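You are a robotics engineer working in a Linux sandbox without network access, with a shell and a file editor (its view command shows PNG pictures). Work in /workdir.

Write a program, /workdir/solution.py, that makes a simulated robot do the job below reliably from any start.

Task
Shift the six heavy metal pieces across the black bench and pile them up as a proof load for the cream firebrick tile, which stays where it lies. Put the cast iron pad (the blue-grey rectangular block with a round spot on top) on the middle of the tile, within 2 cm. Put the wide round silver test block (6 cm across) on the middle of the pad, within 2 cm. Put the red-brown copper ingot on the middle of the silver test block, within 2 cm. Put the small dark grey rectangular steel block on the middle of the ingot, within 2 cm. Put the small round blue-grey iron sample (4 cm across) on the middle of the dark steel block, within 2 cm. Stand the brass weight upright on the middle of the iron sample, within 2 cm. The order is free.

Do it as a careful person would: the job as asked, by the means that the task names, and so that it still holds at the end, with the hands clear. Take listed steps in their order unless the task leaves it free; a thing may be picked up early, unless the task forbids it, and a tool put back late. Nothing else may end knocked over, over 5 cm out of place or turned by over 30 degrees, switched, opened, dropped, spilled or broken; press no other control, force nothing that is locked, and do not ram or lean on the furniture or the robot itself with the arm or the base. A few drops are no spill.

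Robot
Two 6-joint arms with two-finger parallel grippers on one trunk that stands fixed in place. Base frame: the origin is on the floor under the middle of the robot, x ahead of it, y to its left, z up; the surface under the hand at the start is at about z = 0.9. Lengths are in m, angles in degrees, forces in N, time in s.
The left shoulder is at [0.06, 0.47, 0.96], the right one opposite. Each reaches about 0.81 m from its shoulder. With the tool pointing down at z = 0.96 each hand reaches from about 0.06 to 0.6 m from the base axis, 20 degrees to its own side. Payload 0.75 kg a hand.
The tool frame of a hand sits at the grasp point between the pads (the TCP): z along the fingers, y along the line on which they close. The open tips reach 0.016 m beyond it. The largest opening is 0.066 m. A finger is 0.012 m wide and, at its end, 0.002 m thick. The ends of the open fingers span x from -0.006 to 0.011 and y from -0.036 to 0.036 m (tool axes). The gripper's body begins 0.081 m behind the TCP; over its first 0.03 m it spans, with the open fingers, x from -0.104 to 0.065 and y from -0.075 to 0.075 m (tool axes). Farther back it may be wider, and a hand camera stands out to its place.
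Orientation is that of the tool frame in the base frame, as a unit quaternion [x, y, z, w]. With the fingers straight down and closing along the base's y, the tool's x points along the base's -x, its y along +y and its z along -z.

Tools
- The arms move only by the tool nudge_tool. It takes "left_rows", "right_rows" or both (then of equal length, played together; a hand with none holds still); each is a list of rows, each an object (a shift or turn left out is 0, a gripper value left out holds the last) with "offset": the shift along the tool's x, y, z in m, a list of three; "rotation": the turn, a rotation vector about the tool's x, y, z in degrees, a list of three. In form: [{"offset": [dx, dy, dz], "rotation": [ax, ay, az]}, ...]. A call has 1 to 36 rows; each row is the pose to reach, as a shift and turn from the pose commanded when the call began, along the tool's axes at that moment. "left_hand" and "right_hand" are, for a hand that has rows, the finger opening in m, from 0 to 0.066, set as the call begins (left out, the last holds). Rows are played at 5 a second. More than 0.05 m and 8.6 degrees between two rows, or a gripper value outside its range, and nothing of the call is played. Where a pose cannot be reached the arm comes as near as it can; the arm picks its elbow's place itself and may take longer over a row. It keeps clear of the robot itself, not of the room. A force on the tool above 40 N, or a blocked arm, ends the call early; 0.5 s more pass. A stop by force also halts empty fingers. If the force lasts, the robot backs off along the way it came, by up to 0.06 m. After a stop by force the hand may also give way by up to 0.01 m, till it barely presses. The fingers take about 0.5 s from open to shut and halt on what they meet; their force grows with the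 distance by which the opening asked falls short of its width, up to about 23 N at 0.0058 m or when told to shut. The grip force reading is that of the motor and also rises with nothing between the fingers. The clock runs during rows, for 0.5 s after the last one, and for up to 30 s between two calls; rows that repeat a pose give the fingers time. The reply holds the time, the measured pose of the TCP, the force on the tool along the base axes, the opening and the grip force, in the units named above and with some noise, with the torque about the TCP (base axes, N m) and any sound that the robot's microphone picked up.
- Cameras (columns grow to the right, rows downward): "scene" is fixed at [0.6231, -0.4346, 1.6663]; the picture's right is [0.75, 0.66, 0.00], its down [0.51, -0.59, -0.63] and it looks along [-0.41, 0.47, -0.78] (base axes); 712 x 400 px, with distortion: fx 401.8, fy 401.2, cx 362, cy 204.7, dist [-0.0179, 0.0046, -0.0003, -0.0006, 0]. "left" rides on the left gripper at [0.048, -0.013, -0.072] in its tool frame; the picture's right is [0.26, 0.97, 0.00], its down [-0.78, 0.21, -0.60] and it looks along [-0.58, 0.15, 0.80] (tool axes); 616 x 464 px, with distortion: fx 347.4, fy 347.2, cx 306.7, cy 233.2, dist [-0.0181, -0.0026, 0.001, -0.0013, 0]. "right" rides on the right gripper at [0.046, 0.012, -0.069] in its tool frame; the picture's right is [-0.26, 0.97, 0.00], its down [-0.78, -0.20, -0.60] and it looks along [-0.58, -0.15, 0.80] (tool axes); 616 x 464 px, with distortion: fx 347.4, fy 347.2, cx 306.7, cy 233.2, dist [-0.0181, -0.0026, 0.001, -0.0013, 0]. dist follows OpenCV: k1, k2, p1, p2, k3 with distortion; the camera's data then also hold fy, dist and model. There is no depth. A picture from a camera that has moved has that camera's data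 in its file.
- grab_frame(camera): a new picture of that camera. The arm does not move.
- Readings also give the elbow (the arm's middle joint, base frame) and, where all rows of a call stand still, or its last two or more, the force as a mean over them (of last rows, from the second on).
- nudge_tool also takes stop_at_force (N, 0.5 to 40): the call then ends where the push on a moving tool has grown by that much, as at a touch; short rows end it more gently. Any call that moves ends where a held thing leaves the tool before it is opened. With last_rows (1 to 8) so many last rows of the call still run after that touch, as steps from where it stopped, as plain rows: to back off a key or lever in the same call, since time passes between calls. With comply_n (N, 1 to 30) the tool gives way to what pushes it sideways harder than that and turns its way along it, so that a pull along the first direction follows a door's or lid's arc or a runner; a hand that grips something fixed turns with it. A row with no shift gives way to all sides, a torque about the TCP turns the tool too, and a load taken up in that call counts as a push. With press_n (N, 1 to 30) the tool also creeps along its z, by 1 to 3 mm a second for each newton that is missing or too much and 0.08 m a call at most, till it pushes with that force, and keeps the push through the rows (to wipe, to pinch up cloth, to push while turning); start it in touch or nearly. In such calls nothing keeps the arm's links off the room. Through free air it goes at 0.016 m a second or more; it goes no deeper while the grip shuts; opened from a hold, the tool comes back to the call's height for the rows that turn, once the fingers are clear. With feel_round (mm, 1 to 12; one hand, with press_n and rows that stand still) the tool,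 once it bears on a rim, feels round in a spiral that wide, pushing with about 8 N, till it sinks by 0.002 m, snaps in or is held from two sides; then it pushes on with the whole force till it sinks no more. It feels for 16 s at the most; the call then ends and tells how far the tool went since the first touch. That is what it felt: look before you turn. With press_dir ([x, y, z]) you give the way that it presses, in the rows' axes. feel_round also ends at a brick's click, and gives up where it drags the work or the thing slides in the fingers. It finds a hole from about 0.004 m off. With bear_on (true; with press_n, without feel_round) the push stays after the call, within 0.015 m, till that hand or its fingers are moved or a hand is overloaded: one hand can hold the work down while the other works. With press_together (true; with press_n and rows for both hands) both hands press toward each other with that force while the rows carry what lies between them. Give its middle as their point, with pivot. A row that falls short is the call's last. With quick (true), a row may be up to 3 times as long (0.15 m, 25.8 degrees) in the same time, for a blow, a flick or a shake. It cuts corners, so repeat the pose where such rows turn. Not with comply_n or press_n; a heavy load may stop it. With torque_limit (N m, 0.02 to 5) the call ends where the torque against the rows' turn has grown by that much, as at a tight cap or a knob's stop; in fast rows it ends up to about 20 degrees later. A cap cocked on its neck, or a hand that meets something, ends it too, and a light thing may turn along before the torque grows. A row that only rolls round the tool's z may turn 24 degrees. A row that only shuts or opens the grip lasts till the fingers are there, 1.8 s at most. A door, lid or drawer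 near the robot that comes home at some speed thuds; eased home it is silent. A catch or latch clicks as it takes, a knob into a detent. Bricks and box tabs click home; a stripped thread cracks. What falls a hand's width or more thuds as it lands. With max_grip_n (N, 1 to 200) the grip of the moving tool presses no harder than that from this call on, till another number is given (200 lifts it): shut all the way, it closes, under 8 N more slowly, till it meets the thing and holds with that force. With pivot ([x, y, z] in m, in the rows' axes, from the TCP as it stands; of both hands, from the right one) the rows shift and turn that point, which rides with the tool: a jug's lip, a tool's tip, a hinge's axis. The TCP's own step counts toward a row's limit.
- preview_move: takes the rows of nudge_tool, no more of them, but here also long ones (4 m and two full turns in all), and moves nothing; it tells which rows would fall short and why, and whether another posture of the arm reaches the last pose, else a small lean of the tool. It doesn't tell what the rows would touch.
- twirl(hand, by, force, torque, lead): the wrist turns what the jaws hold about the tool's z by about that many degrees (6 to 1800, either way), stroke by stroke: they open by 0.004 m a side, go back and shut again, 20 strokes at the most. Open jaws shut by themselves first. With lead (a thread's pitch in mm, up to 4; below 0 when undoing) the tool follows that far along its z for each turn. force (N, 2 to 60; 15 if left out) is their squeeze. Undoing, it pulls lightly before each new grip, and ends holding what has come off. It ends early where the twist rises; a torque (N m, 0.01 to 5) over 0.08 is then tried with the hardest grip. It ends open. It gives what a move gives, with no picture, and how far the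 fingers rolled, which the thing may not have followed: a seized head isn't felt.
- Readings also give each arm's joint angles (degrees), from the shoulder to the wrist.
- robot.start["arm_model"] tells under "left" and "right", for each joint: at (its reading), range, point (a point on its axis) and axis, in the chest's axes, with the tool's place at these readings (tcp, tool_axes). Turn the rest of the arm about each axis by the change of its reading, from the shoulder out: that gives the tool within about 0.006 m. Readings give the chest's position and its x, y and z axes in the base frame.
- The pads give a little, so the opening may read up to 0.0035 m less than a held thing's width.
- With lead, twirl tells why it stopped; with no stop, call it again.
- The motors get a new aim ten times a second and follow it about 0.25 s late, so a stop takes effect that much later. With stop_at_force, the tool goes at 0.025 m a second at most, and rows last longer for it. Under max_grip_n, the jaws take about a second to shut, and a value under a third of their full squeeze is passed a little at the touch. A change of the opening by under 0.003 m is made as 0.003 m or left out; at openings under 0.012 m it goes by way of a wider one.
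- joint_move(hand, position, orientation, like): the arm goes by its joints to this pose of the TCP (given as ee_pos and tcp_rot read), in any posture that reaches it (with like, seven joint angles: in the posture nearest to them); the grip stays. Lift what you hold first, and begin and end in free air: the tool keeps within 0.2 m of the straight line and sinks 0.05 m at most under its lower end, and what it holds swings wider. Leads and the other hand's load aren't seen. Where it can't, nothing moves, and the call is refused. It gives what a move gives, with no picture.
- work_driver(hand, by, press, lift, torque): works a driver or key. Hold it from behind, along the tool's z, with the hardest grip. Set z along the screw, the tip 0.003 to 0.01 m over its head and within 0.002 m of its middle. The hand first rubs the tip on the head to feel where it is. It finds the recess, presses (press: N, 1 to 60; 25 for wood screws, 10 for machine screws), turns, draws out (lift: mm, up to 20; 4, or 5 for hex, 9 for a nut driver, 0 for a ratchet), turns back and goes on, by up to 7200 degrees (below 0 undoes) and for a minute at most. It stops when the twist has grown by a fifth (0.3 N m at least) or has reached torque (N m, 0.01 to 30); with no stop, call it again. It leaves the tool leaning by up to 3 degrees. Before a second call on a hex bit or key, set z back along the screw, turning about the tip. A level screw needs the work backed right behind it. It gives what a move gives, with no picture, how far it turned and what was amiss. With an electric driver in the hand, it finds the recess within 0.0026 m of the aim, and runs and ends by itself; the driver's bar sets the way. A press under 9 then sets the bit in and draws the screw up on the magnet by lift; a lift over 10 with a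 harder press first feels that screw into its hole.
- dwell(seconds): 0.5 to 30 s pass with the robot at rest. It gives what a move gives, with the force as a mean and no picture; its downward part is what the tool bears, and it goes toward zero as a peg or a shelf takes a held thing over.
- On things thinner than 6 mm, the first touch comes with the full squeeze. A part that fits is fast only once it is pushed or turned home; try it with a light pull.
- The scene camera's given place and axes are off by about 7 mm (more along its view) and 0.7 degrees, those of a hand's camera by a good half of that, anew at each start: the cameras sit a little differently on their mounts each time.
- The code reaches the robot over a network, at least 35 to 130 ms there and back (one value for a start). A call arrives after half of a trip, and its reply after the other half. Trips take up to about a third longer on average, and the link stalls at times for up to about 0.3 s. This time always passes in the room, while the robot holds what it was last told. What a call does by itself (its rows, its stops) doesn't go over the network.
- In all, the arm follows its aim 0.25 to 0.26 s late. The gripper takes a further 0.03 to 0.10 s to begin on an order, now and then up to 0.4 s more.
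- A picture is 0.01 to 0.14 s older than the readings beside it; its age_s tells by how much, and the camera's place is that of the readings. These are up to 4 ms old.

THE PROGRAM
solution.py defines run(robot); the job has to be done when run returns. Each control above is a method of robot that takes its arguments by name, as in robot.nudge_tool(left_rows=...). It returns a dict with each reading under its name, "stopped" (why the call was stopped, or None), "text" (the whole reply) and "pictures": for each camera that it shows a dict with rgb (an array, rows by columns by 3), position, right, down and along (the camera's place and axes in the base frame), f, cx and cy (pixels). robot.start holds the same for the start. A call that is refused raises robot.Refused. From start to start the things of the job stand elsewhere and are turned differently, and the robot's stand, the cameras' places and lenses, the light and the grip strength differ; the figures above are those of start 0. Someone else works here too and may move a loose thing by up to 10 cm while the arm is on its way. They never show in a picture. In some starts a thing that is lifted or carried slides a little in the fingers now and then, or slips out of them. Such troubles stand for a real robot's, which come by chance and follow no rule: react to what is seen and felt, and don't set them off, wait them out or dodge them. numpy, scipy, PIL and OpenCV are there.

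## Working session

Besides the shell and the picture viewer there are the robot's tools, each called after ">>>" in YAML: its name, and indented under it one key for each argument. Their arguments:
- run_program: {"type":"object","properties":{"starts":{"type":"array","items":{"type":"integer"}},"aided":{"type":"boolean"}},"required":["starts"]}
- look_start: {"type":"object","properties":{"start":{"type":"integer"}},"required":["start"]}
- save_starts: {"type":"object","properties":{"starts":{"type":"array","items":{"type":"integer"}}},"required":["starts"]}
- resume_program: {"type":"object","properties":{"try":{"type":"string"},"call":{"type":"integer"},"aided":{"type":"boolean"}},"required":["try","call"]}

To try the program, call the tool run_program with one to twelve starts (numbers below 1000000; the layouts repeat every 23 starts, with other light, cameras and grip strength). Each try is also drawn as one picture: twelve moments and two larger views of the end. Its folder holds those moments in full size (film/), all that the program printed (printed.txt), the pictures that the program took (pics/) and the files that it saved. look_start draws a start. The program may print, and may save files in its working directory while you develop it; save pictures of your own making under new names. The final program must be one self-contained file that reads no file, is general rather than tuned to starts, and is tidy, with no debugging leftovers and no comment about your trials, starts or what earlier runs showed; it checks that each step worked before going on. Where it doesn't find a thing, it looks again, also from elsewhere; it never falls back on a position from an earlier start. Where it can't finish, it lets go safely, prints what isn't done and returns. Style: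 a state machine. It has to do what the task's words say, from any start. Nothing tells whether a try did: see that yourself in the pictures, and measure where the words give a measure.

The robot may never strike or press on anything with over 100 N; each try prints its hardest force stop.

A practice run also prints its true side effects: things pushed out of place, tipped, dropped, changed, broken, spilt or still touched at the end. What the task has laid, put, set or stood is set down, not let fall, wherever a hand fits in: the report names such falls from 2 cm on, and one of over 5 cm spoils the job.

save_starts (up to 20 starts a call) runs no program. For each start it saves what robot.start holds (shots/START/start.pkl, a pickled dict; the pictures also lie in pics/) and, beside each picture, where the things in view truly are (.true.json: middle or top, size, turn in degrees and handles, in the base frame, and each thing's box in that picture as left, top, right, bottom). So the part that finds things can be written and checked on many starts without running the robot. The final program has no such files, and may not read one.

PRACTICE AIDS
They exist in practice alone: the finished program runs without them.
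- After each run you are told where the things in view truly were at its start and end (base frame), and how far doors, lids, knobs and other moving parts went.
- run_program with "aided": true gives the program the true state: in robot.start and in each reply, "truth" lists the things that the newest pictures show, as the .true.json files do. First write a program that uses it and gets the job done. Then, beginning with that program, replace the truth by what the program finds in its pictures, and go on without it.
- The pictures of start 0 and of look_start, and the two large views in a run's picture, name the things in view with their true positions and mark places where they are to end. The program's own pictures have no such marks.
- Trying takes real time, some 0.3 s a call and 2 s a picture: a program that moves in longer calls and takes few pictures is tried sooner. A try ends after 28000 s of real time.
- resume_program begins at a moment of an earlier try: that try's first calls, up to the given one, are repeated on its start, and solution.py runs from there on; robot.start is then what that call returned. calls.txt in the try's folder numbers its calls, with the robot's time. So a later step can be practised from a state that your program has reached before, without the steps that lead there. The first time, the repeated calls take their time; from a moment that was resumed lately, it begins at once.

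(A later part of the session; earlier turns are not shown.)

```bash
cd /workdir; mkdir -p dev; cat > dev/tab.py <<'E'
import json,pickle,numpy as np
for s in range(40):
    T={}
    for c in ['scene','left','right']:
        for t in json.load(open(f'shots/{s}/pics/000_{c}.true.json'))['things']:
            T.setdefault(t['name'],t)
    d=pickle.load(open(f'shots/{s}/start.pkl','rb'))
    print('---',s,'scene',d['pictures']['scene']['position'],d['pictures']['scene']['along'],d['pictures']['scene']['f'],d['pictures']['scene']['rgb'].shape,'L',d['left_ee_pos'],'R',d['right_ee_pos'],'chest',d['chest position'])
    if s<26:
      for n,t in T.items():
        if 'size' in t: print('   ',n,t['centre'],t['size'],t['yaw'],t['foot_top_z'])
      print('   other:',[(n,t['centre']) for n,t in T.items() if 'size' not in t])
E
python3 dev/tab.py > dev/tab.txt; head -c 29000 dev/tab.txt
```

```text
--- 0 scene [ 0.6231 -0.4346  1.6663] [-0.4106  0.4726 -0.7798] 401.8 (400, 712, 3) L [0.2657, 0.1173, 1.1105] R [0.2761, -0.0897, 1.1103] chest [-0.0001, 0.0001, 0.9602]
    cast iron pad [0.412, -0.193, 0.91] [0.07, 0.05, 0.02] -90.0 [0.9, 0.92]
    firebrick tile [0.321, -0.069, 0.916] [0.114, 0.076, 0.032] -81.0 [0.9, 0.932]
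    hardness test block [0.303, 0.068, 0.907] [0.06, 0.06, 0.015] 17.0 [0.9, 0.915]
    copper ingot sample [0.505, -0.175, 0.911] [0.08, 0.036, 0.022] -90.0 [0.9, 0.922]
    steel block [0.293, 0.151, 0.912] [0.05, 0.036, 0.025] 116.0 [0.9, 0.925]
    spark sample [0.294, 0.227, 0.909] [0.042, 0.042, 0.018] -76.0 [0.9, 0.918]
    brass weight [0.579, -0.095, 0.929] [0.041, 0.041, 0.059] -21.0 [0.9, 0.959]
    specimen mount [0.32, 0.295, 0.91] [0.038, 0.038, 0.02] -110.0 [0.9, 0.92]
   other: [('metallurgical microscope photo button', [0.384, 0.098, 0.946]), ('microscope lamp knob', [0.379, 0.16, 0.94]), ('metallurgical microscope power switch', [0.385, 0.05, 0.941]), ('focus knob', [0.46, 0.01, 0.948]), ('objective turret', [0.617, 0.108, 1.017]), ('specimen dryer heat switch', [0.455, 0.42, 0.943]), ('dishes drawer', [0.515, 0.07, 0.764]), ('specimen dryer power switch', [0.455, 0.47, 0.943])]
--- 1 scene [-0.2339  1.0308  2.3271] [ 0.335  -0.6023 -0.7245] 532.1 (400, 712, 3) L [0.3966, 0.4707, 1.1082] R [0.2903, -0.2037, 1.1109] chest [0.0, -0.0, 0.9598]
    cast iron pad [0.322, -0.255, 0.91] [0.07, 0.05, 0.02] -90.0 [0.9, 0.92]
    firebrick tile [0.319, -0.117, 0.916] [0.114, 0.076, 0.032] -141.0 [0.9, 0.932]
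    hardness test block [0.3, 0.028, 0.907] [0.06, 0.06, 0.015] -4.0 [0.9, 0.915]
    copper ingot sample [0.517, -0.296, 0.911] [0.08, 0.036, 0.022] -90.0 [0.9, 0.922]
    steel block [0.329, 0.109, 0.912] [0.05, 0.036, 0.025] 179.0 [0.9, 0.925]
    spark sample [0.356, 0.17, 0.909] [0.042, 0.042, 0.018] 108.0 [0.9, 0.918]
    brass weight [0.487, -0.185, 0.929] [0.041, 0.041, 0.059] 72.0 [0.9, 0.959]
   other: [('specimen dryer power switch', [0.455, 0.42, 0.943]), ('ultrasonic bath power switch', [0.444, 0.547, 0.945]), ('ultrasonic bath start button', [0.444, 0.588, 0.952]), ('specimen dryer heat switch', [0.455, 0.37, 0.943]), ('dryer fan', [0.55, 0.38, 0.982]), ('bath timer knob', [0.438, 0.645, 0.943]), ('metallurgical microscope power switch', [0.385, 0.0, 0.941]), ('microscope lamp knob', [0.379, 0.11, 0.94]), ('objective turret', [0.617, 0.058, 1.017])]
--- 2 scene [ 0.5178 -0.5957  1.6689] [-0.1978  0.6154 -0.763 ] 422.3 (400, 712, 3) L [0.2805, 0.0749, 1.1094] R [0.2967, -0.1927, 1.1116] chest [-0.0001, 0.0, 0.9601]
    cast iron pad [0.349, -0.271, 0.91] [0.07, 0.05, 0.02] -90.0 [0.9, 0.92]
    firebrick tile [0.336, -0.125, 0.916] [0.114, 0.076, 0.032] -37.0 [0.9, 0.932]
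    hardness test block [0.356, 0.0, 0.907] [0.06, 0.06, 0.015] -90.0 [0.9, 0.915]
    copper ingot sample [0.475, -0.282, 0.911] [0.08, 0.036, 0.022] -90.0 [0.9, 0.922]
    steel block [0.356, 0.149, 0.912] [0.05, 0.036, 0.025] 96.0 [0.9, 0.925]
    spark sample [0.297, 0.168, 0.909] [0.042, 0.042, 0.018] -175.0 [0.9, 0.918]
    brass weight [0.576, -0.257, 0.929] [0.041, 0.041, 0.059] 86.0 [0.9, 0.959]
    specimen mount [0.361, 0.23, 0.91] [0.038, 0.038, 0.02] -110.0 [0.9, 0.92]
   other: [('metallurgical microscope photo button', [0.384, 0.098, 0.946]), ('metallurgical microscope power switch', [0.385, 0.05, 0.941]), ('microscope lamp knob', [0.379, 0.16, 0.94]), ('focus knob', [0.46, 0.01, 0.948]), ('objective turret', [0.617, 0.108, 1.017]), ('dishes drawer', [0.515, 0.07, 0.764]), ('specimen dryer heat switch', [0.455, 0.42, 0.943])]
--- 3 scene [-0.1084 -0.7485  1.8229] [ 0.3589  0.4706 -0.8061] 509.5 (400, 712, 3) L [0.2738, 0.0969, 1.1097] R [0.3031, -0.7437, 1.0973] chest [0.0001, -0.0001, 0.9601]
    cast iron pad [0.448, -0.244, 0.91] [0.07, 0.05, 0.02] -90.0 [0.9, 0.92]
    firebrick tile [0.328, -0.115, 0.916] [0.114, 0.076, 0.032] -40.0 [0.9, 0.932]
    hardness test block [0.344, 0.0, 0.907] [0.06, 0.06, 0.015] -90.0 [0.9, 0.915]
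    copper ingot sample [0.441, -0.148, 0.911] [0.08, 0.036, 0.022] -90.0 [0.9, 0.922]
    steel block [0.336, 0.092, 0.912] [0.05, 0.036, 0.025] 179.0 [0.9, 0.925]
    spark sample [0.289, 0.152, 0.909] [0.042, 0.042, 0.018] 3.0 [0.9, 0.918]
    brass weight [0.531, -0.18, 0.929] [0.041, 0.041, 0.059] -92.0 [0.9, 0.959]
    specimen mount [0.349, 0.23, 0.91] [0.038, 0.038, 0.02] -110.0 [0.9, 0.92]
   other: [('metallurgical microscope photo button', [0.385, 0.098, 0.946]), ('metallurgical microscope power switch', [0.385, 0.05, 0.941]), ('microscope lamp knob', [0.379, 0.16, 0.94]), ('focus knob', [0.46, 0.01, 0.948]), ('objective turret', [0.617, 0.108, 1.017]), ('specimen dryer heat switch', [0.455, 0.42, 0.943]), ('dishes drawer', [0.515, 0.07, 0.764])]
--- 4 scene [0.4231 0.787  1.8859] [-0.0783 -0.6832 -0.726 ] 532.1 (400, 712, 3) L [0.2617, 0.1252, 1.1107] R [0.2625, -0.1243, 1.1105] chest [0.0001, 0.0002, 0.96]
    cast iron pad [0.379, -0.245, 0.91] [0.07, 0.05, 0.02] -90.0 [0.9, 0.92]
    firebrick tile [0.355, -0.089, 0.916] [0.114, 0.076, 0.032] 27.0 [0.9, 0.932]
    hardness test block [0.336, 0.025, 0.907] [0.06, 0.06, 0.015] 75.0 [0.9, 0.915]
    copper ingot sample [0.455, -0.224, 0.911] [0.08, 0.036, 0.022] -90.0 [0.9, 0.922]
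    steel block [0.308, 0.109, 0.912] [0.05, 0.036, 0.025] 6.0 [0.9, 0.925]
    spark sample [0.321, 0.212, 0.909] [0.042, 0.042, 0.018] -44.0 [0.9, 0.918]
    brass weight [0.537, -0.108, 0.929] [0.041, 0.041, 0.059] -118.0 [0.9, 0.959]
    specimen mount [0.354, 0.28, 0.91] [0.038, 0.038, 0.02] -110.0 [0.9, 0.92]
   other: [('metallurgical microscope photo button', [0.385, 0.148, 0.946]), ('metallurgical microscope power switch', [0.385, 0.1, 0.941]), ('microscope lamp knob', [0.379, 0.21, 0.94]), ('focus knob', [0.46, 0.06, 0.948]), ('objective turret', [0.617, 0.158, 1.017]), ('dishes drawer', [0.515, 0.12, 0.764])]
--- 5 scene [ 0.3989 -1.0035  1.6791] [-0.0284  0.8315 -0.5548] 532.1 (400, 712, 3) L [0.277, 0.0875, 1.1095] R [0.3103, -0.1712, 1.111] chest [0.0002, 0.0, 0.9599]
    cast iron pad [0.389, -0.239, 0.91] [0.07, 0.05, 0.02] -90.0 [0.9, 0.92]
    firebrick tile [0.406, -0.114, 0.916] [0.114, 0.076, 0.032] -97.0 [0.9, 0.932]
    hardness test block [0.394, 0.002, 0.907] [0.06, 0.06, 0.015] -179.0 [0.9, 0.915]
    copper ingot sample [0.521, -0.193, 0.911] [0.08, 0.036, 0.022] -90.0 [0.9, 0.922]
    steel block [0.353, 0.11, 0.912] [0.05, 0.036, 0.025] -80.0 [0.9, 0.925]
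    spark sample [0.386, 0.194, 0.909] [0.042, 0.042, 0.018] 76.0 [0.9, 0.918]
    brass weight [0.605, -0.156, 0.929] [0.041, 0.041, 0.059] 139.0 [0.9, 0.959]
    specimen mount [0.37, 0.258, 0.91] [0.038, 0.038, 0.02] -110.0 [0.9, 0.92]
   other: [('microscope lamp knob', [0.429, 0.11, 0.94]), ('metallurgical microscope photo button', [0.434, 0.048, 0.946]), ('metallurgical microscope power switch', [0.435, 0.0, 0.941]), ('focus knob', [0.51, -0.04, 0.948]), ('objective turret', [0.667, 0.058, 1.017]), ('specimen dryer power switch', [0.505, 0.42, 0.943])]
--- 6 scene [ 0.6683 -0.5012  1.6584] [-0.4197  0.4927 -0.7623] 411.5 (400, 712, 3) L [0.2786, 0.0812, 1.1096] R [0.2995, -0.19, 1.1109] chest [-0.0001, -0.0001, 0.9603]
    cast iron pad [0.43, -0.242, 0.91] [0.07, 0.05, 0.02] -90.0 [0.9, 0.92]
    firebrick tile [0.375, -0.117, 0.916] [0.114, 0.076, 0.032] -71.0 [0.9, 0.932]
    hardness test block [0.398, 0.003, 0.907] [0.06, 0.06, 0.015] 95.0 [0.9, 0.915]
    copper ingot sample [0.525, -0.229, 0.911] [0.08, 0.036, 0.022] -90.0 [0.9, 0.922]
    steel block [0.391, 0.094, 0.912] [0.05, 0.036, 0.025] 87.0 [0.9, 0.925]
    spark sample [0.356, 0.178, 0.909] [0.042, 0.042, 0.018] 79.0 [0.9, 0.918]
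    brass weight [0.604, -0.173, 0.929] [0.041, 0.041, 0.059] -48.0 [0.9, 0.959]
    specimen mount [0.37, 0.253, 0.91] [0.038, 0.038, 0.02] -110.0 [0.9, 0.92]
   other: [('metallurgical microscope photo button', [0.434, 0.098, 0.946]), ('metallurgical microscope power switch', [0.435, 0.05, 0.941]), ('microscope lamp knob', [0.429, 0.16, 0.94]), ('focus knob', [0.51, 0.01, 0.948]), ('objective turret', [0.667, 0.108, 1.017]), ('specimen dryer heat switch', [0.505, 0.42, 0.943]), ('dishes drawer', [0.565, 0.07, 0.764])]
--- 7 scene [ 0.3101 -0.72    1.492 ] [ 0.0715  0.8032 -0.5914] 505.1 (400, 712, 3) L [0.2598, 0.1292, 1.1106] R [0.2765, -0.0882, 1.1092] chest [0.0001, 0.0001, 0.9599]
    cast iron pad [0.385, -0.269, 0.91] [0.07, 0.05, 0.02] -90.0 [0.9, 0.92]
    firebrick tile [0.327, -0.068, 0.916] [0.114, 0.076, 0.032] -16.0 [0.9, 0.932]
    hardness test block [0.34, 0.092, 0.907] [0.06, 0.06, 0.015] 13.0 [0.9, 0.915]
    copper ingot sample [0.571, -0.206, 0.911] [0.08, 0.036, 0.022] -90.0 [0.9, 0.922]
    steel block [0.293, 0.182, 0.912] [0.05, 0.036, 0.025] -56.0 [0.9, 0.925]
    spark sample [0.297, 0.26, 0.909] [0.042, 0.042, 0.018] 45.0 [0.9, 0.918]
    brass weight [0.449, -0.062, 0.929] [0.041, 0.041, 0.059] -24.0 [0.9, 0.959]
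    specimen mount [0.32, 0.334, 0.91] [0.038, 0.038, 0.02] -110.0 [0.9, 0.92]
   other: [('metallurgical microscope photo button', [0.385, 0.098, 0.946]), ('microscope lamp knob', [0.379, 0.16, 0.94]), ('metallurgical microscope power switch', [0.385, 0.05, 0.941]), ('focus knob', [0.46, 0.01, 0.948]), ('objective turret', [0.617, 0.108, 1.017]), ('specimen dryer heat switch', [0.455, 0.42, 0.943]), ('dishes drawer', [0.515, 0.07, 0.764])]
--- 8 scene [0.0807 0.6181 1.7472] [ 0.2123 -0.6134 -0.7607] 420.2 (400, 712, 3) L [0.3002, 0.4709, 1.158] R [0.2813, -0.2166, 1.1472] chest [0.0002, 0.0001, 0.9601]
    cast iron pad [0.382, -0.327, 0.91] [0.07, 0.05, 0.02] -90.0 [0.9, 0.92]
    firebrick tile [0.316, -0.194, 0.916] [0.114, 0.076, 0.032] 166.0 [0.9, 0.932]
    hardness test block [0.293, -0.015, 0.907] [0.06, 0.06, 0.015] -175.0 [0.9, 0.915]
    copper ingot sample [0.46, -0.263, 0.911] [0.08, 0.036, 0.022] -90.0 [0.9, 0.922]
    steel block [0.289, 0.11, 0.912] [0.05, 0.036, 0.025] -177.0 [0.9, 0.925]
    spark sample [0.36, 0.1, 0.909] [0.042, 0.042, 0.018] -90.0 [0.9, 0.918]
    brass weight [0.436, -0.174, 0.929] [0.041, 0.041, 0.059] -34.0 [0.9, 0.959]
    specimen mount [0.365, 0.18, 0.91] [0.038, 0.038, 0.02] -110.0 [0.9, 0.92]
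   other: [('ultrasonic bath power switch', [0.444, 0.547, 0.945]), ('specimen dryer power switch', [0.455, 0.42, 0.943]), ('ultrasonic bath start button', [0.444, 0.588, 0.952]), ('specimen dryer heat switch', [0.455, 0.37, 0.943]), ('dryer fan', [0.55, 0.38, 0.982]), ('metallurgical microscope power switch', [0.385, 0.0, 0.941]), ('metallurgical microscope photo button', [0.384, 0.048, 0.946]), ('microscope lamp knob', [0.379, 0.11, 0.94])]
--- 9 scene [ 0.7714 -0.275   1.6663] [-0.559   0.2978 -0.7739] 444.5 (400, 712, 3) L [0.2785, 0.0805, 1.1097] R [0.2993, -0.1899, 1.1109] chest [0.0002, -0.0001, 0.9599]
    cast iron pad [0.344, -0.229, 0.91] [0.07, 0.05, 0.02] -90.0 [0.9, 0.92]
    firebrick tile [0.33, -0.105, 0.916] [0.114, 0.076, 0.032] 176.0 [0.9, 0.932]
    hardness test block [0.314, 0.038, 0.907] [0.06, 0.06, 0.015] 67.0 [0.9, 0.915]
    copper ingot sample [0.422, -0.205, 0.911] [0.08, 0.036, 0.022] -90.0 [0.9, 0.922]
    steel block [0.3, 0.203, 0.912] [0.05, 0.036, 0.025] 159.0 [0.9, 0.925]
    spark sample [0.295, 0.13, 0.909] [0.042, 0.042, 0.018] -73.0 [0.9, 0.918]
    brass weight [0.523, -0.115, 0.929] [0.041, 0.041, 0.059] 131.0 [0.9, 0.959]
    specimen mount [0.36, 0.28, 0.91] [0.038, 0.038, 0.02] -110.0 [0.9, 0.92]
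   other: [('metallurgical microscope power switch', [0.385, 0.1, 0.941]), ('metallurgical microscope photo button', [0.384, 0.148, 0.946]), ('microscope lamp knob', [0.379, 0.21, 0.94]), ('focus knob', [0.46, 0.06, 0.948]), ('objective turret', [0.617, 0.158, 1.017]), ('dishes drawer', [0.515, 0.12, 0.764]), ('specimen dryer heat switch', [0.455, 0.47, 0.943])]
--- 10 scene [ 0.3898 -0.9064  1.8751] [-0.0205  0.6992 -0.7146] 532.1 (400, 712, 3) L [0.2794, 0.0765, 1.1093] R [0.2596, -0.1301, 1.1109] chest [0.0002, 0.0001, 0.9598]
    cast iron pad [0.417, -0.308, 0.91] [0.07, 0.05, 0.02] -90.0 [0.9, 0.92]
    firebrick tile [0.407, -0.096, 0.916] [0.114, 0.076, 0.032] 157.0 [0.9, 0.932]
    hardness test block [0.345, 0.008, 0.907] [0.06, 0.06, 0.015] 86.0 [0.9, 0.915]
    copper ingot sample [0.565, -0.262, 0.911] [0.08, 0.036, 0.022] -90.0 [0.9, 0.922]
    steel block [0.396, 0.078, 0.912] [0.05, 0.036, 0.025] 22.0 [0.9, 0.925]
    spark sample [0.358, 0.164, 0.909] [0.042, 0.042, 0.018] 151.0 [0.9, 0.918]
    brass weight [0.544, -0.123, 0.929] [0.041, 0.041, 0.059] 7.0 [0.9, 0.959]
    specimen mount [0.37, 0.259, 0.91] [0.038, 0.038, 0.02] -110.0 [0.9, 0.92]
   other: [('metallurgical microscope photo button', [0.435, 0.048, 0.946]), ('microscope lamp knob', [0.429, 0.11, 0.94]), ('metallurgical microscope power switch', [0.435, 0.0, 0.941]), ('focus knob', [0.51, -0.04, 0.948]), ('objective turret', [0.667, 0.058, 1.017]), ('specimen dryer heat switch', [0.505, 0.37, 0.943]), ('specimen dryer power switch', [0.505, 0.42, 0.943])]
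--- 11 scene [ 0.5615 -1.3122  1.9725] [-0.1717  0.774  -0.6095] 532.1 (400, 712, 3) L [0.2889, 0.0329, 1.1068] R [0.2871, -0.2067, 1.111] chest [-0.0001, -0.0, 0.96]
    cast iron pad [0.386, -0.288, 0.91] [0.07, 0.05, 0.02] -90.0 [0.9, 0.92]
    firebrick tile [0.391, -0.136, 0.916] [0.114, 0.076, 0.032] 78.0 [0.9, 0.932]
    hardness test block [0.35, -0.001, 0.907] [0.06, 0.06, 0.015] 155.0 [0.9, 0.915]
    copper ingot sample [0.444, -0.325, 0.911] [0.08, 0.036, 0.022] -90.0 [0.9, 0.922]
    steel block [0.41, 0.155, 0.912] [0.05, 0.036, 0.025] -82.0 [0.9, 0.925]
    spark sample [0.342, 0.17, 0.909] [0.042, 0.042, 0.018] -161.0 [0.9, 0.918]
    brass weight [0.479, -0.118, 0.929] [0.041, 0.041, 0.059] -78.0 [0.9, 0.959]
    specimen mount [0.37, 0.241, 0.91] [0.038, 0.038, 0.02] -110.0 [0.9, 0.92]
   other: [('metallurgical microscope photo button', [0.434, 0.048, 0.946]), ('metallurgical microscope power switch', [0.435, 0.0, 0.941]), ('microscope lamp knob', [0.429, 0.11, 0.94]), ('focus knob', [0.51, -0.04, 0.948]), ('objective turret', [0.667, 0.058, 1.017]), ('dishes drawer', [0.565, 0.02, 0.764])]
--- 12 scene [0.357  0.5538 1.6535] [-0.1199 -0.6205 -0.775 ] 479.2 (400, 712, 3) L [0.2937, 0.198, 1.1106] R [0.2853, -0.0535, 1.1094] chest [0.0001, 0.0001, 0.96]
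    cast iron pad [0.42, -0.148, 0.91] [0.07, 0.05, 0.02] -90.0 [0.9, 0.92]
    firebrick tile [0.349, 0.015, 0.916] [0.114, 0.076, 0.032] -120.0 [0.9, 0.932]
    hardness test block [0.344, 0.135, 0.907] [0.06, 0.06, 0.015] 96.0 [0.9, 0.915]
    copper ingot sample [0.511, -0.098, 0.911] [0.08, 0.036, 0.022] -90.0 [0.9, 0.922]
    steel block [0.356, 0.215, 0.912] [0.05, 0.036, 0.025] 78.0 [0.9, 0.925]
    spark sample [0.293, 0.256, 0.909] [0.042, 0.042, 0.018] -74.0 [0.9, 0.918]
    brass weight [0.566, 0.029, 0.929] [0.041, 0.041, 0.059] -158.0 [0.9, 0.959]
    specimen mount [0.32, 0.361, 0.91] [0.038, 0.038, 0.02] -110.0 [0.9, 0.92]
   other: [('metallurgical microscope photo button', [0.384, 0.198, 0.946]), ('metallurgical microscope power switch', [0.385, 0.15, 0.941]), ('microscope lamp knob', [0.379, 0.26, 0.94]), ('focus knob', [0.46, 0.11, 0.948]), ('objective turret', [0.617, 0.208, 1.017]), ('dishes drawer', [0.515, 0.17, 0.764])]
--- 13 scene [ 0.5473 -1.1206  2.1014] [-0.1762  0.7043 -0.6877] 532.1 (400, 712, 3) L [0.2954, 0.196, 1.1105] R [0.2767, -0.0853, 1.1098] chest [0.0002, 0.0, 0.96]
    cast iron pad [0.336, -0.138, 0.91] [0.07, 0.05, 0.02] -90.0 [0.9, 0.92]
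    firebrick tile [0.332, -0.014, 0.916] [0.114, 0.076, 0.032] 42.0 [0.9, 0.932]
    hardness test block [0.315, 0.1, 0.907] [0.06, 0.06, 0.015] -90.0 [0.9, 0.915]
    copper ingot sample [0.479, -0.224, 0.911] [0.08, 0.036, 0.022] -90.0 [0.9, 0.922]
    steel block [0.345, 0.166, 0.912] [0.05, 0.036, 0.025] 174.0 [0.9, 0.925]
    spark sample [0.336, 0.264, 0.909] [0.042, 0.042, 0.018] -62.0 [0.9, 0.918]
    brass weight [0.509, -0.106, 0.929] [0.041, 0.041, 0.059] -94.0 [0.9, 0.959]
    specimen mount [0.32, 0.33, 0.91] [0.038, 0.038, 0.02] -110.0 [0.9, 0.92]
   other: [('microscope lamp knob', [0.379, 0.21, 0.94]), ('metallurgical microscope photo button', [0.384, 0.148, 0.946]), ('metallurgical microscope power switch', [0.385, 0.1, 0.941]), ('focus knob', [0.46, 0.06, 0.948]), ('objective turret', [0.617, 0.158, 1.017]), ('dishes drawer', [0.515, 0.12, 0.764])]
--- 14 scene [ 0.573  -0.4811  1.6411] [-0.3235  0.537  -0.7791] 402.2 (400, 712, 3) L [0.273, 0.0982, 1.1094] R [0.2583, -0.1325, 1.11] chest [0.0001, 0.0001, 0.96]
    cast iron pad [0.399, -0.083, 0.91] [0.07, 0.05, 0.02] -90.0 [0.9, 0.92]
    firebrick tile [0.309, -0.047, 0.916] [0.114, 0.076, 0.032] 97.0 [0.9, 0.932]
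    hardness test block [0.32, 0.074, 0.907] [0.06, 0.06, 0.015] -167.0 [0.9, 0.915]
    copper ingot sample [0.486, -0.22, 0.911] [0.08, 0.036, 0.022] -90.0 [0.9, 0.922]
    steel block [0.341, 0.173, 0.912] [0.05, 0.036, 0.025] 153.0 [0.9, 0.925]
    spark sample [0.353, 0.238, 0.909] [0.042, 0.042, 0.018] 12.0 [0.9, 0.918]
    brass weight [0.538, -0.079, 0.929] [0.041, 0.041, 0.059] 64.0 [0.9, 0.959]
    specimen mount [0.32, 0.302, 0.91] [0.038, 0.038, 0.02] -110.0 [0.9, 0.92]
   other: [('metallurgical microscope photo button', [0.385, 0.098, 0.946]), ('microscope lamp knob', [0.379, 0.16, 0.94]), ('metallurgical microscope power switch', [0.385, 0.05, 0.941]), ('focus knob', [0.46, 0.01, 0.948]), ('objective turret', [0.617, 0.108, 1.017]), ('specimen dryer heat switch', [0.455, 0.42, 0.943]), ('dishes drawer', [0.515, 0.07, 0.764]), ('specimen dryer power switch', [0.455, 0.47, 0.943])]
--- 15 scene [0.4517 0.6648 1.9857] [-0.0652 -0.5953 -0.8009] 532.1 (400, 712, 3) L [0.2662, 0.1171, 1.1106] R [0.3028, -0.1836, 1.1108] chest [0.0001, 0.0, 0.9602]
    cast iron pad [0.395, -0.294, 0.91] [0.07, 0.05, 0.02] -90.0 [0.9, 0.92]
    firebrick tile [0.381, -0.099, 0.916] [0.114, 0.076, 0.032] 112.0 [0.9, 0.932]
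    hardness test block [0.359, 0.029, 0.907] [0.06, 0.06, 0.015] 117.0 [0.9, 0.915]
    copper ingot sample [0.491, -0.166, 0.911] [0.08, 0.036, 0.022] -90.0 [0.9, 0.922]
    steel block [0.351, 0.132, 0.912] [0.05, 0.036, 0.025] -168.0 [0.9, 0.925]
    spark sample [0.394, 0.204, 0.909] [0.042, 0.042, 0.018] -45.0 [0.9, 0.918]
    brass weight [0.607, -0.171, 0.929] [0.041, 0.041, 0.059] -137.0 [0.9, 0.959]
    specimen mount [0.37, 0.274, 0.91] [0.038, 0.038, 0.02] -110.0 [0.9, 0.92]
   other: [('microscope lamp knob', [0.429, 0.11, 0.94]), ('metallurgical microscope photo button', [0.434, 0.048, 0.946]), ('metallurgical microscope power switch', [0.435, 0.0, 0.941]), ('specimen dryer heat switch', [0.505, 0.37, 0.943]), ('objective turret', [0.667, 0.058, 1.017]), ('specimen dryer power switch', [0.505, 0.42, 0.943]), ('dryer fan', [0.6, 0.38, 0.982])]
--- 16 scene [ 0.5342 -0.6101  1.5684] [-0.2874  0.6986 -0.6553] 448.2 (400, 712, 3) L [0.2698, 0.1069, 1.11] R [0.2793, -0.0796, 1.1094] chest [0.0, 0.0001, 0.9599]
    cast iron pad [0.326, -0.249, 0.91] [0.07, 0.05, 0.02] -90.0 [0.9, 0.92]
    firebrick tile [0.323, -0.023, 0.916] [0.114, 0.076, 0.032] 8.0 [0.9, 0.932]
    hardness test block [0.353, 0.074, 0.907] [0.06, 0.06, 0.015] 102.0 [0.9, 0.915]
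    copper ingot sample [0.387, -0.196, 0.911] [0.08, 0.036, 0.022] -90.0 [0.9, 0.922]
    steel block [0.352, 0.167, 0.912] [0.05, 0.036, 0.025] 162.0 [0.9, 0.925]
    spark sample [0.298, 0.255, 0.909] [0.042, 0.042, 0.018] -15.0 [0.9, 0.918]
    brass weight [0.559, -0.077, 0.929] [0.041, 0.041, 0.059] -97.0 [0.9, 0.959]
    specimen mount [0.32, 0.319, 0.91] [0.038, 0.038, 0.02] -110.0 [0.9, 0.92]
   other: [('metallurgical microscope photo button', [0.385, 0.098, 0.946]), ('microscope lamp knob', [0.379, 0.16, 0.94]), ('metallurgical microscope power switch', [0.385, 0.05, 0.941]), ('focus knob', [0.46, 0.01, 0.948]), ('objective turret', [0.617, 0.108, 1.017]), ('dishes drawer', [0.515, 0.07, 0.764]), ('specimen dryer power switch', [0.455, 0.47, 0.943])]
--- 17 scene [ 0.5203 -1.3399  1.9841] [-0.1222  0.7865 -0.6054] 532.1 (400, 712, 3) L [0.2771, 0.0865, 1.1102] R [0.2585, -0.1322, 1.1107] chest [0.0001, -0.0, 0.9599]
    cast iron pad [0.381, -0.231, 0.91] [0.07, 0.05, 0.02] -90.0 [0.9, 0.92]
    firebrick tile [0.352, -0.083, 0.916] [0.114, 0.076, 0.032] -40.0 [0.9, 0.932]
    hardness test block [0.335, 0.032, 0.907] [0.06, 0.06, 0.015] -106.0 [0.9, 0.915]
    copper ingot sample [0.522, -0.327, 0.911] [0.08, 0.036, 0.022] -90.0 [0.9, 0.922]
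    steel block [0.357, 0.116, 0.912] [0.05, 0.036, 0.025] 125.0 [0.9, 0.925]
    spark sample [0.359, 0.192, 0.909] [0.042, 0.042, 0.018] 139.0 [0.9, 0.918]
    brass weight [0.543, -0.151, 0.929] [0.041, 0.041, 0.059] 88.0 [0.9, 0.959]
    specimen mount [0.32, 0.266, 0.91] [0.038, 0.038, 0.02] -110.0 [0.9, 0.92]
   other: [('microscope lamp knob', [0.379, 0.11, 0.94]), ('metallurgical microscope photo button', [0.385, 0.048, 0.946]), ('metallurgical microscope power switch', [0.385, 0.0, 0.941]), ('focus knob', [0.46, -0.04, 0.948]), ('objective turret', [0.617, 0.058, 1.017]), ('dishes drawer', [0.515, 0.02, 0.764])]
--- 18 scene [ 0.7712 -0.3476  1.5851] [-0.5852  0.3384 -0.7369] 484.3 (400, 712, 3) L [0.283, 0.0641, 1.1092] R [0.277, -0.2215, 1.1471] chest [0.0001, 0.0, 0.9601]
    cast iron pad [0.357, -0.264, 0.91] [0.07, 0.05, 0.02] -90.0 [0.9, 0.92]
    firebrick tile [0.315, -0.136, 0.916] [0.114, 0.076, 0.032] -176.0 [0.9, 0.932]
    hardness test block [0.312, -0.042, 0.907] [0.06, 0.06, 0.015] -174.0 [0.9, 0.915]
    copper ingot sample [0.413, -0.289, 0.911] [0.08, 0.036, 0.022] -90.0 [0.9, 0.922]
    steel block [0.315, 0.055, 0.912] [0.05, 0.036, 0.025] -90.0 [0.9, 0.925]
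    spark sample [0.296, 0.139, 0.909] [0.042, 0.042, 0.018] -171.0 [0.9, 0.918]
    brass weight [0.414, -0.118, 0.929] [0.041, 0.041, 0.059] 162.0 [0.9, 0.959]
    specimen mount [0.32, 0.205, 0.91] [0.038, 0.038, 0.02] -110.0 [0.9, 0.92]
   other: [('metallurgical microscope photo button', [0.384, 0.098, 0.946]), ('metallurgical microscope power switch', [0.385, 0.05, 0.941]), ('microscope lamp knob', [0.379, 0.16, 0.94]), ('focus knob', [0.46, 0.01, 0.948]), ('objective turret', [0.617, 0.108, 1.017]), ('dishes drawer', [0.515, 0.07, 0.764]), ('specimen dryer heat switch', [0.455, 0.42, 0.943])]
--- 19 scene [ 0.4894 -0.6339  1.5085] [-0.2808  0.7137 -0.6417] 461.9 (400, 712, 3) L [0.2719, 0.1014, 1.1094] R [0.2904, -0.2023, 1.111] chest [-0.0001, 0.0001, 0.9597]
    cast iron pad [0.378, -0.248, 0.91] [0.07, 0.05, 0.02] -90.0 [0.9, 0.92]
    firebrick tile [0.311, -0.086, 0.916] [0.114, 0.076, 0.032] -93.0 [0.9, 0.932]
    hardness test block [0.315, 0.029, 0.907] [0.06, 0.06, 0.015] -90.0 [0.9, 0.915]
    copper ingot sample [0.477, -0.205, 0.911] [0.08, 0.036, 0.022] -90.0 [0.9, 0.922]
    steel block [0.339, 0.104, 0.912] [0.05, 0.036, 0.025] -68.0 [0.9, 0.925]
    spark sample [0.339, 0.179, 0.909] [0.042, 0.042, 0.018] -75.0 [0.9, 0.918]
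    brass weight [0.469, -0.12, 0.929] [0.041, 0.041, 0.059] 151.0 [0.9, 0.959]
    specimen mount [0.32, 0.259, 0.91] [0.038, 0.038, 0.02] -110.0 [0.9, 0.92]
   other: [('microscope lamp knob', [0.379, 0.11, 0.94]), ('metallurgical microscope photo button', [0.385, 0.048, 0.946]), ('metallurgical microscope power switch', [0.385, 0.0, 0.941]), ('focus knob', [0.46, -0.04, 0.948]), ('objective turret', [0.617, 0.058, 1.017]), ('specimen dryer power switch', [0.455, 0.42, 0.943]), ('dishes drawer', [0.515, 0.02, 0.764])]
--- 20 scene [0.1874 0.4706 1.6482] [ 0.1973 -0.6353 -0.7466] 448.0 (400, 712, 3) L [0.2646, 0.1197, 1.1104] R [0.2764, -0.0878, 1.1094] chest [-0.0001, -0.0001, 0.9599]
    cast iron pad [0.431, -0.241, 0.91] [0.07, 0.05, 0.02] -90.0 [0.9, 0.92]
    firebrick tile [0.403, -0.054, 0.916] [0.114, 0.076, 0.032] 151.0 [0.9, 0.932]
    hardness test block [0.398, 0.05, 0.907] [0.06, 0.06, 0.015] -90.0 [0.9, 0.915]
    copper ingot sample [0.615, -0.206, 0.911] [0.08, 0.036, 0.022] -90.0 [0.9, 0.922]
    steel block [0.343, 0.117, 0.912] [0.05, 0.036, 0.025] 12.0 [0.9, 0.925]
    spark sample [0.387, 0.183, 0.909] [0.042, 0.042, 0.018] -106.0 [0.9, 0.918]
    brass weight [0.585, -0.029, 0.929] [0.041, 0.041, 0.059] 140.0 [0.9, 0.959]
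    specimen mount [0.403, 0.28, 0.91] [0.038, 0.038, 0.02] -110.0 [0.9, 0.92]
   other: [('metallurgical microscope photo button', [0.434, 0.148, 0.946]), ('metallurgical microscope power switch', [0.435, 0.1, 0.941]), ('microscope lamp knob', [0.429, 0.21, 0.94]), ('focus knob', [0.51, 0.06, 0.948]), ('objective turret', [0.667, 0.158, 1.017])]
--- 21 scene [0.3784 0.524  1.6283] [ 0.0049 -0.6781 -0.735 ] 455.8 (400, 712, 3) L [0.2743, 0.0948, 1.1101] R [0.3066, -0.1781, 1.1104] chest [0.0001, 0.0001, 0.96]
    cast iron pad [0.442, -0.23, 0.91] [0.07, 0.05, 0.02] -90.0 [0.9, 0.92]
    firebrick tile [0.458, -0.091, 0.916] [0.114, 0.076, 0.032] -27.0 [0.9, 0.932]
    hardness test block [0.403, 0.032, 0.907] [0.06, 0.06, 0.015] 5.0 [0.9, 0.915]
    copper ingot sample [0.594, -0.234, 0.911] [0.08, 0.036, 0.022] -90.0 [0.9, 0.922]
    steel block [0.45, 0.105, 0.912] [0.05, 0.036, 0.025] -4.0 [0.9, 0.925]
    spark sample [0.451, 0.183, 0.909] [0.042, 0.042, 0.018] 33.0 [0.9, 0.918]
    brass weight [0.674, -0.176, 0.929] [0.041, 0.041, 0.059] 170.0 [0.9, 0.959]
    specimen mount [0.42, 0.252, 0.91] [0.038, 0.038, 0.02] -110.0 [0.9, 0.92]
   other: [('metallurgical microscope photo button', [0.484, 0.098, 0.946]), ('metallurgical microscope power switch', [0.485, 0.05, 0.941]), ('microscope lamp knob', [0.479, 0.16, 0.94]), ('focus knob', [0.56, 0.01, 0.948])]
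--- 22 scene [ 0.5421 -0.5139  1.6524] [-0.2488  0.5572 -0.7923] 409.3 (400, 712, 3) L [0.2625, 0.1241, 1.1107] R [0.3143, -0.1636, 1.1108] chest [-0.0001, -0.0, 0.9601]
    cast iron pad [0.431, -0.205, 0.91] [0.07, 0.05, 0.02] -90.0 [0.9, 0.92]
    firebrick tile [0.428, -0.084, 0.916] [0.114, 0.076, 0.032] 25.0 [0.9, 0.932]
    hardness test block [0.455, 0.025, 0.907] [0.06, 0.06, 0.015] 77.0 [0.9, 0.915]
    copper ingot sample [0.528, -0.236, 0.911] [0.08, 0.036, 0.022] -90.0 [0.9, 0.922]
    steel block [0.454, 0.112, 0.912] [0.05, 0.036, 0.025] 56.0 [0.9, 0.925]
    spark sample [0.435, 0.192, 0.909] [0.042, 0.042, 0.018] -178.0 [0.9, 0.918]
    brass weight [0.595, -0.108, 0.929] [0.041, 0.041, 0.059] -1.0 [0.9, 0.959]
    specimen mount [0.42, 0.265, 0.91] [0.038, 0.038, 0.02] -110.0 [0.9, 0.92]
   other: [('metallurgical microscope photo button', [0.484, 0.098, 0.946]), ('microscope lamp knob', [0.479, 0.16, 0.94]), ('metallurgical microscope power switch', [0.485, 0.05, 0.941]), ('focus knob', [0.56, 0.01, 0.948]), ('specimen dryer heat switch', [0.555, 0.42, 0.943])]
--- 23 scene [ 0.6811 -0.5032  1.5731] [-0.4709  0.5551 -0.6856] 425.4 (400, 712, 3) L [0.3148, 0.1632, 1.1104] R [0.2648, -0.1182, 1.1109] chest [-0.0001, 0.0, 0.96]
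    cast iron pad [0.412, -0.193, 0.91] [0.07, 0.05, 0.02] -90.0 [0.9, 0.92]
    firebrick tile [0.321, -0.069, 0.916] [0.114, 0.076, 0.032] -81.0 [0.9, 0.932]
    hardness test block [0.303, 0.068, 0.907] [0.06, 0.06, 0.015] 17.0 [0.9, 0.915]
    copper ingot sample [0.505, -0.175, 0.911] [0.08, 0.036, 0.022] -90.0 [0.9, 0.922]
    steel block [0.293, 0.151, 0.912] [0.05, 0.036, 0.025] 116.0 [0.9, 0.925]
    spark sample [0.294, 0.227, 0.909] [0.042, 0.042, 0.018] -76.0 [0.9, 0.918]
    brass weight [0.579, -0.095, 0.929] [0.041, 0.041, 0.059] -21.0 [0.9, 0.959]
    specimen mount [0.32, 0.295, 0.91] [0.038, 0.038, 0.02] -110.0 [0.9, 0.92]
   other: [('microscope lamp knob', [0.379, 0.16, 0.94]), ('metallurgical microscope photo button', [0.385, 0.098, 0.946]), ('focus knob', [0.46, 0.01, 0.948]), ('objective turret', [0.617, 0.108, 1.017]), ('specimen dryer heat switch', [0.455, 0.42, 0.943]), ('specimen dryer power switch', [0.455, 0.47, 0.943]), ('dishes drawer', [0.515, 0.07, 0.764])]
--- 24 scene [-0.037  -0.8349  1.884 ] [ 0.301   0.6301 -0.7158] 532.1 (400, 712, 3) L [0.2807, 0.0736, 1.1091] R [0.2956, -0.1956, 1.1107] chest [-0.0001, -0.0002, 0.9601]
    cast iron pad [0.322, -0.255, 0.91] [0.07, 0.05, 0.02] -90.0 [0.9, 0.92]
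    firebrick tile [0.319, -0.117, 0.916] [0.114, 0.076, 0.032] -141.0 [0.9, 0.932]
    hardness test block [0.3, 0.028, 0.907] [0.06, 0.06, 0.015] -4.0 [0.9, 0.915]
    copper ingot sample [0.517, -0.296, 0.911] [0.08, 0.036, 0.022] -90.0 [0.9, 0.922]
    steel block [0.329, 0.109, 0.912] [0.05, 0.036, 0.025] 179.0 [0.9, 0.925]
    spark sample [0.356, 0.17, 0.909] [0.042, 0.042, 0.018] 108.0 [0.9, 0.918]
    brass weight [0.487, -0.185, 0.929] [0.041, 0.041, 0.059] 72.0 [0.9, 0.959]
    specimen mount [0.32, 0.258, 0.91] [0.038, 0.038, 0.02] -110.0 [0.9, 0.92]
   other: [('metallurgical microscope photo button', [0.384, 0.048, 0.946]), ('microscope lamp knob', [0.379, 0.11, 0.94]), ('metallurgical microscope power switch', [0.385, 0.0, 0.941]), ('focus knob', [0.46, -0.04, 0.948]), ('obj
```

```bash
cd /workdir; cat > dev/mont.py <<'E'
import cv2,numpy as np,sys
def mont(files,cols,out,w=None):
    ims=[cv2.imread(f) for f in files]
    H=max(i.shape[0] for i in ims);W=max(i.shape[1] for i in ims)
    rows=(len(ims)+cols-1)//cols
    M=np.zeros((rows*H,cols*W,3),np.uint8)
    for k,i in enumerate(ims):
        cv2.putText(i,files[k][-32:],(4,14),0,0.45,(0,255,255),1)
        M[k//cols*H:k//cols*H+i.shape[0],k%cols*W:k%cols*W+i.shape[1]]=i
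    if w: M=cv2.resize(M,(w,int(M.shape[0]*w/M.shape[1])),interpolation=cv2.INTER_AREA)
    cv2.imwrite(out,M)
if __name__=='__main__':
    mont(sys.argv[3:],int(sys.argv[2]),sys.argv[1])
E
python3 dev/mont.py dev/m1.png 3 $(for s in 0 1 2 3 4 5 6 7 8 9 10 11; do echo shots/$s/pics/000_scene.png; done)
python3 dev/mont.py dev/m2.png 3 $(for s in 12 13 14 15 16 17 18 19 20 21 22 23; do echo shots/$s/pics/000_scene.png; done)
```

```text
(no output)
```

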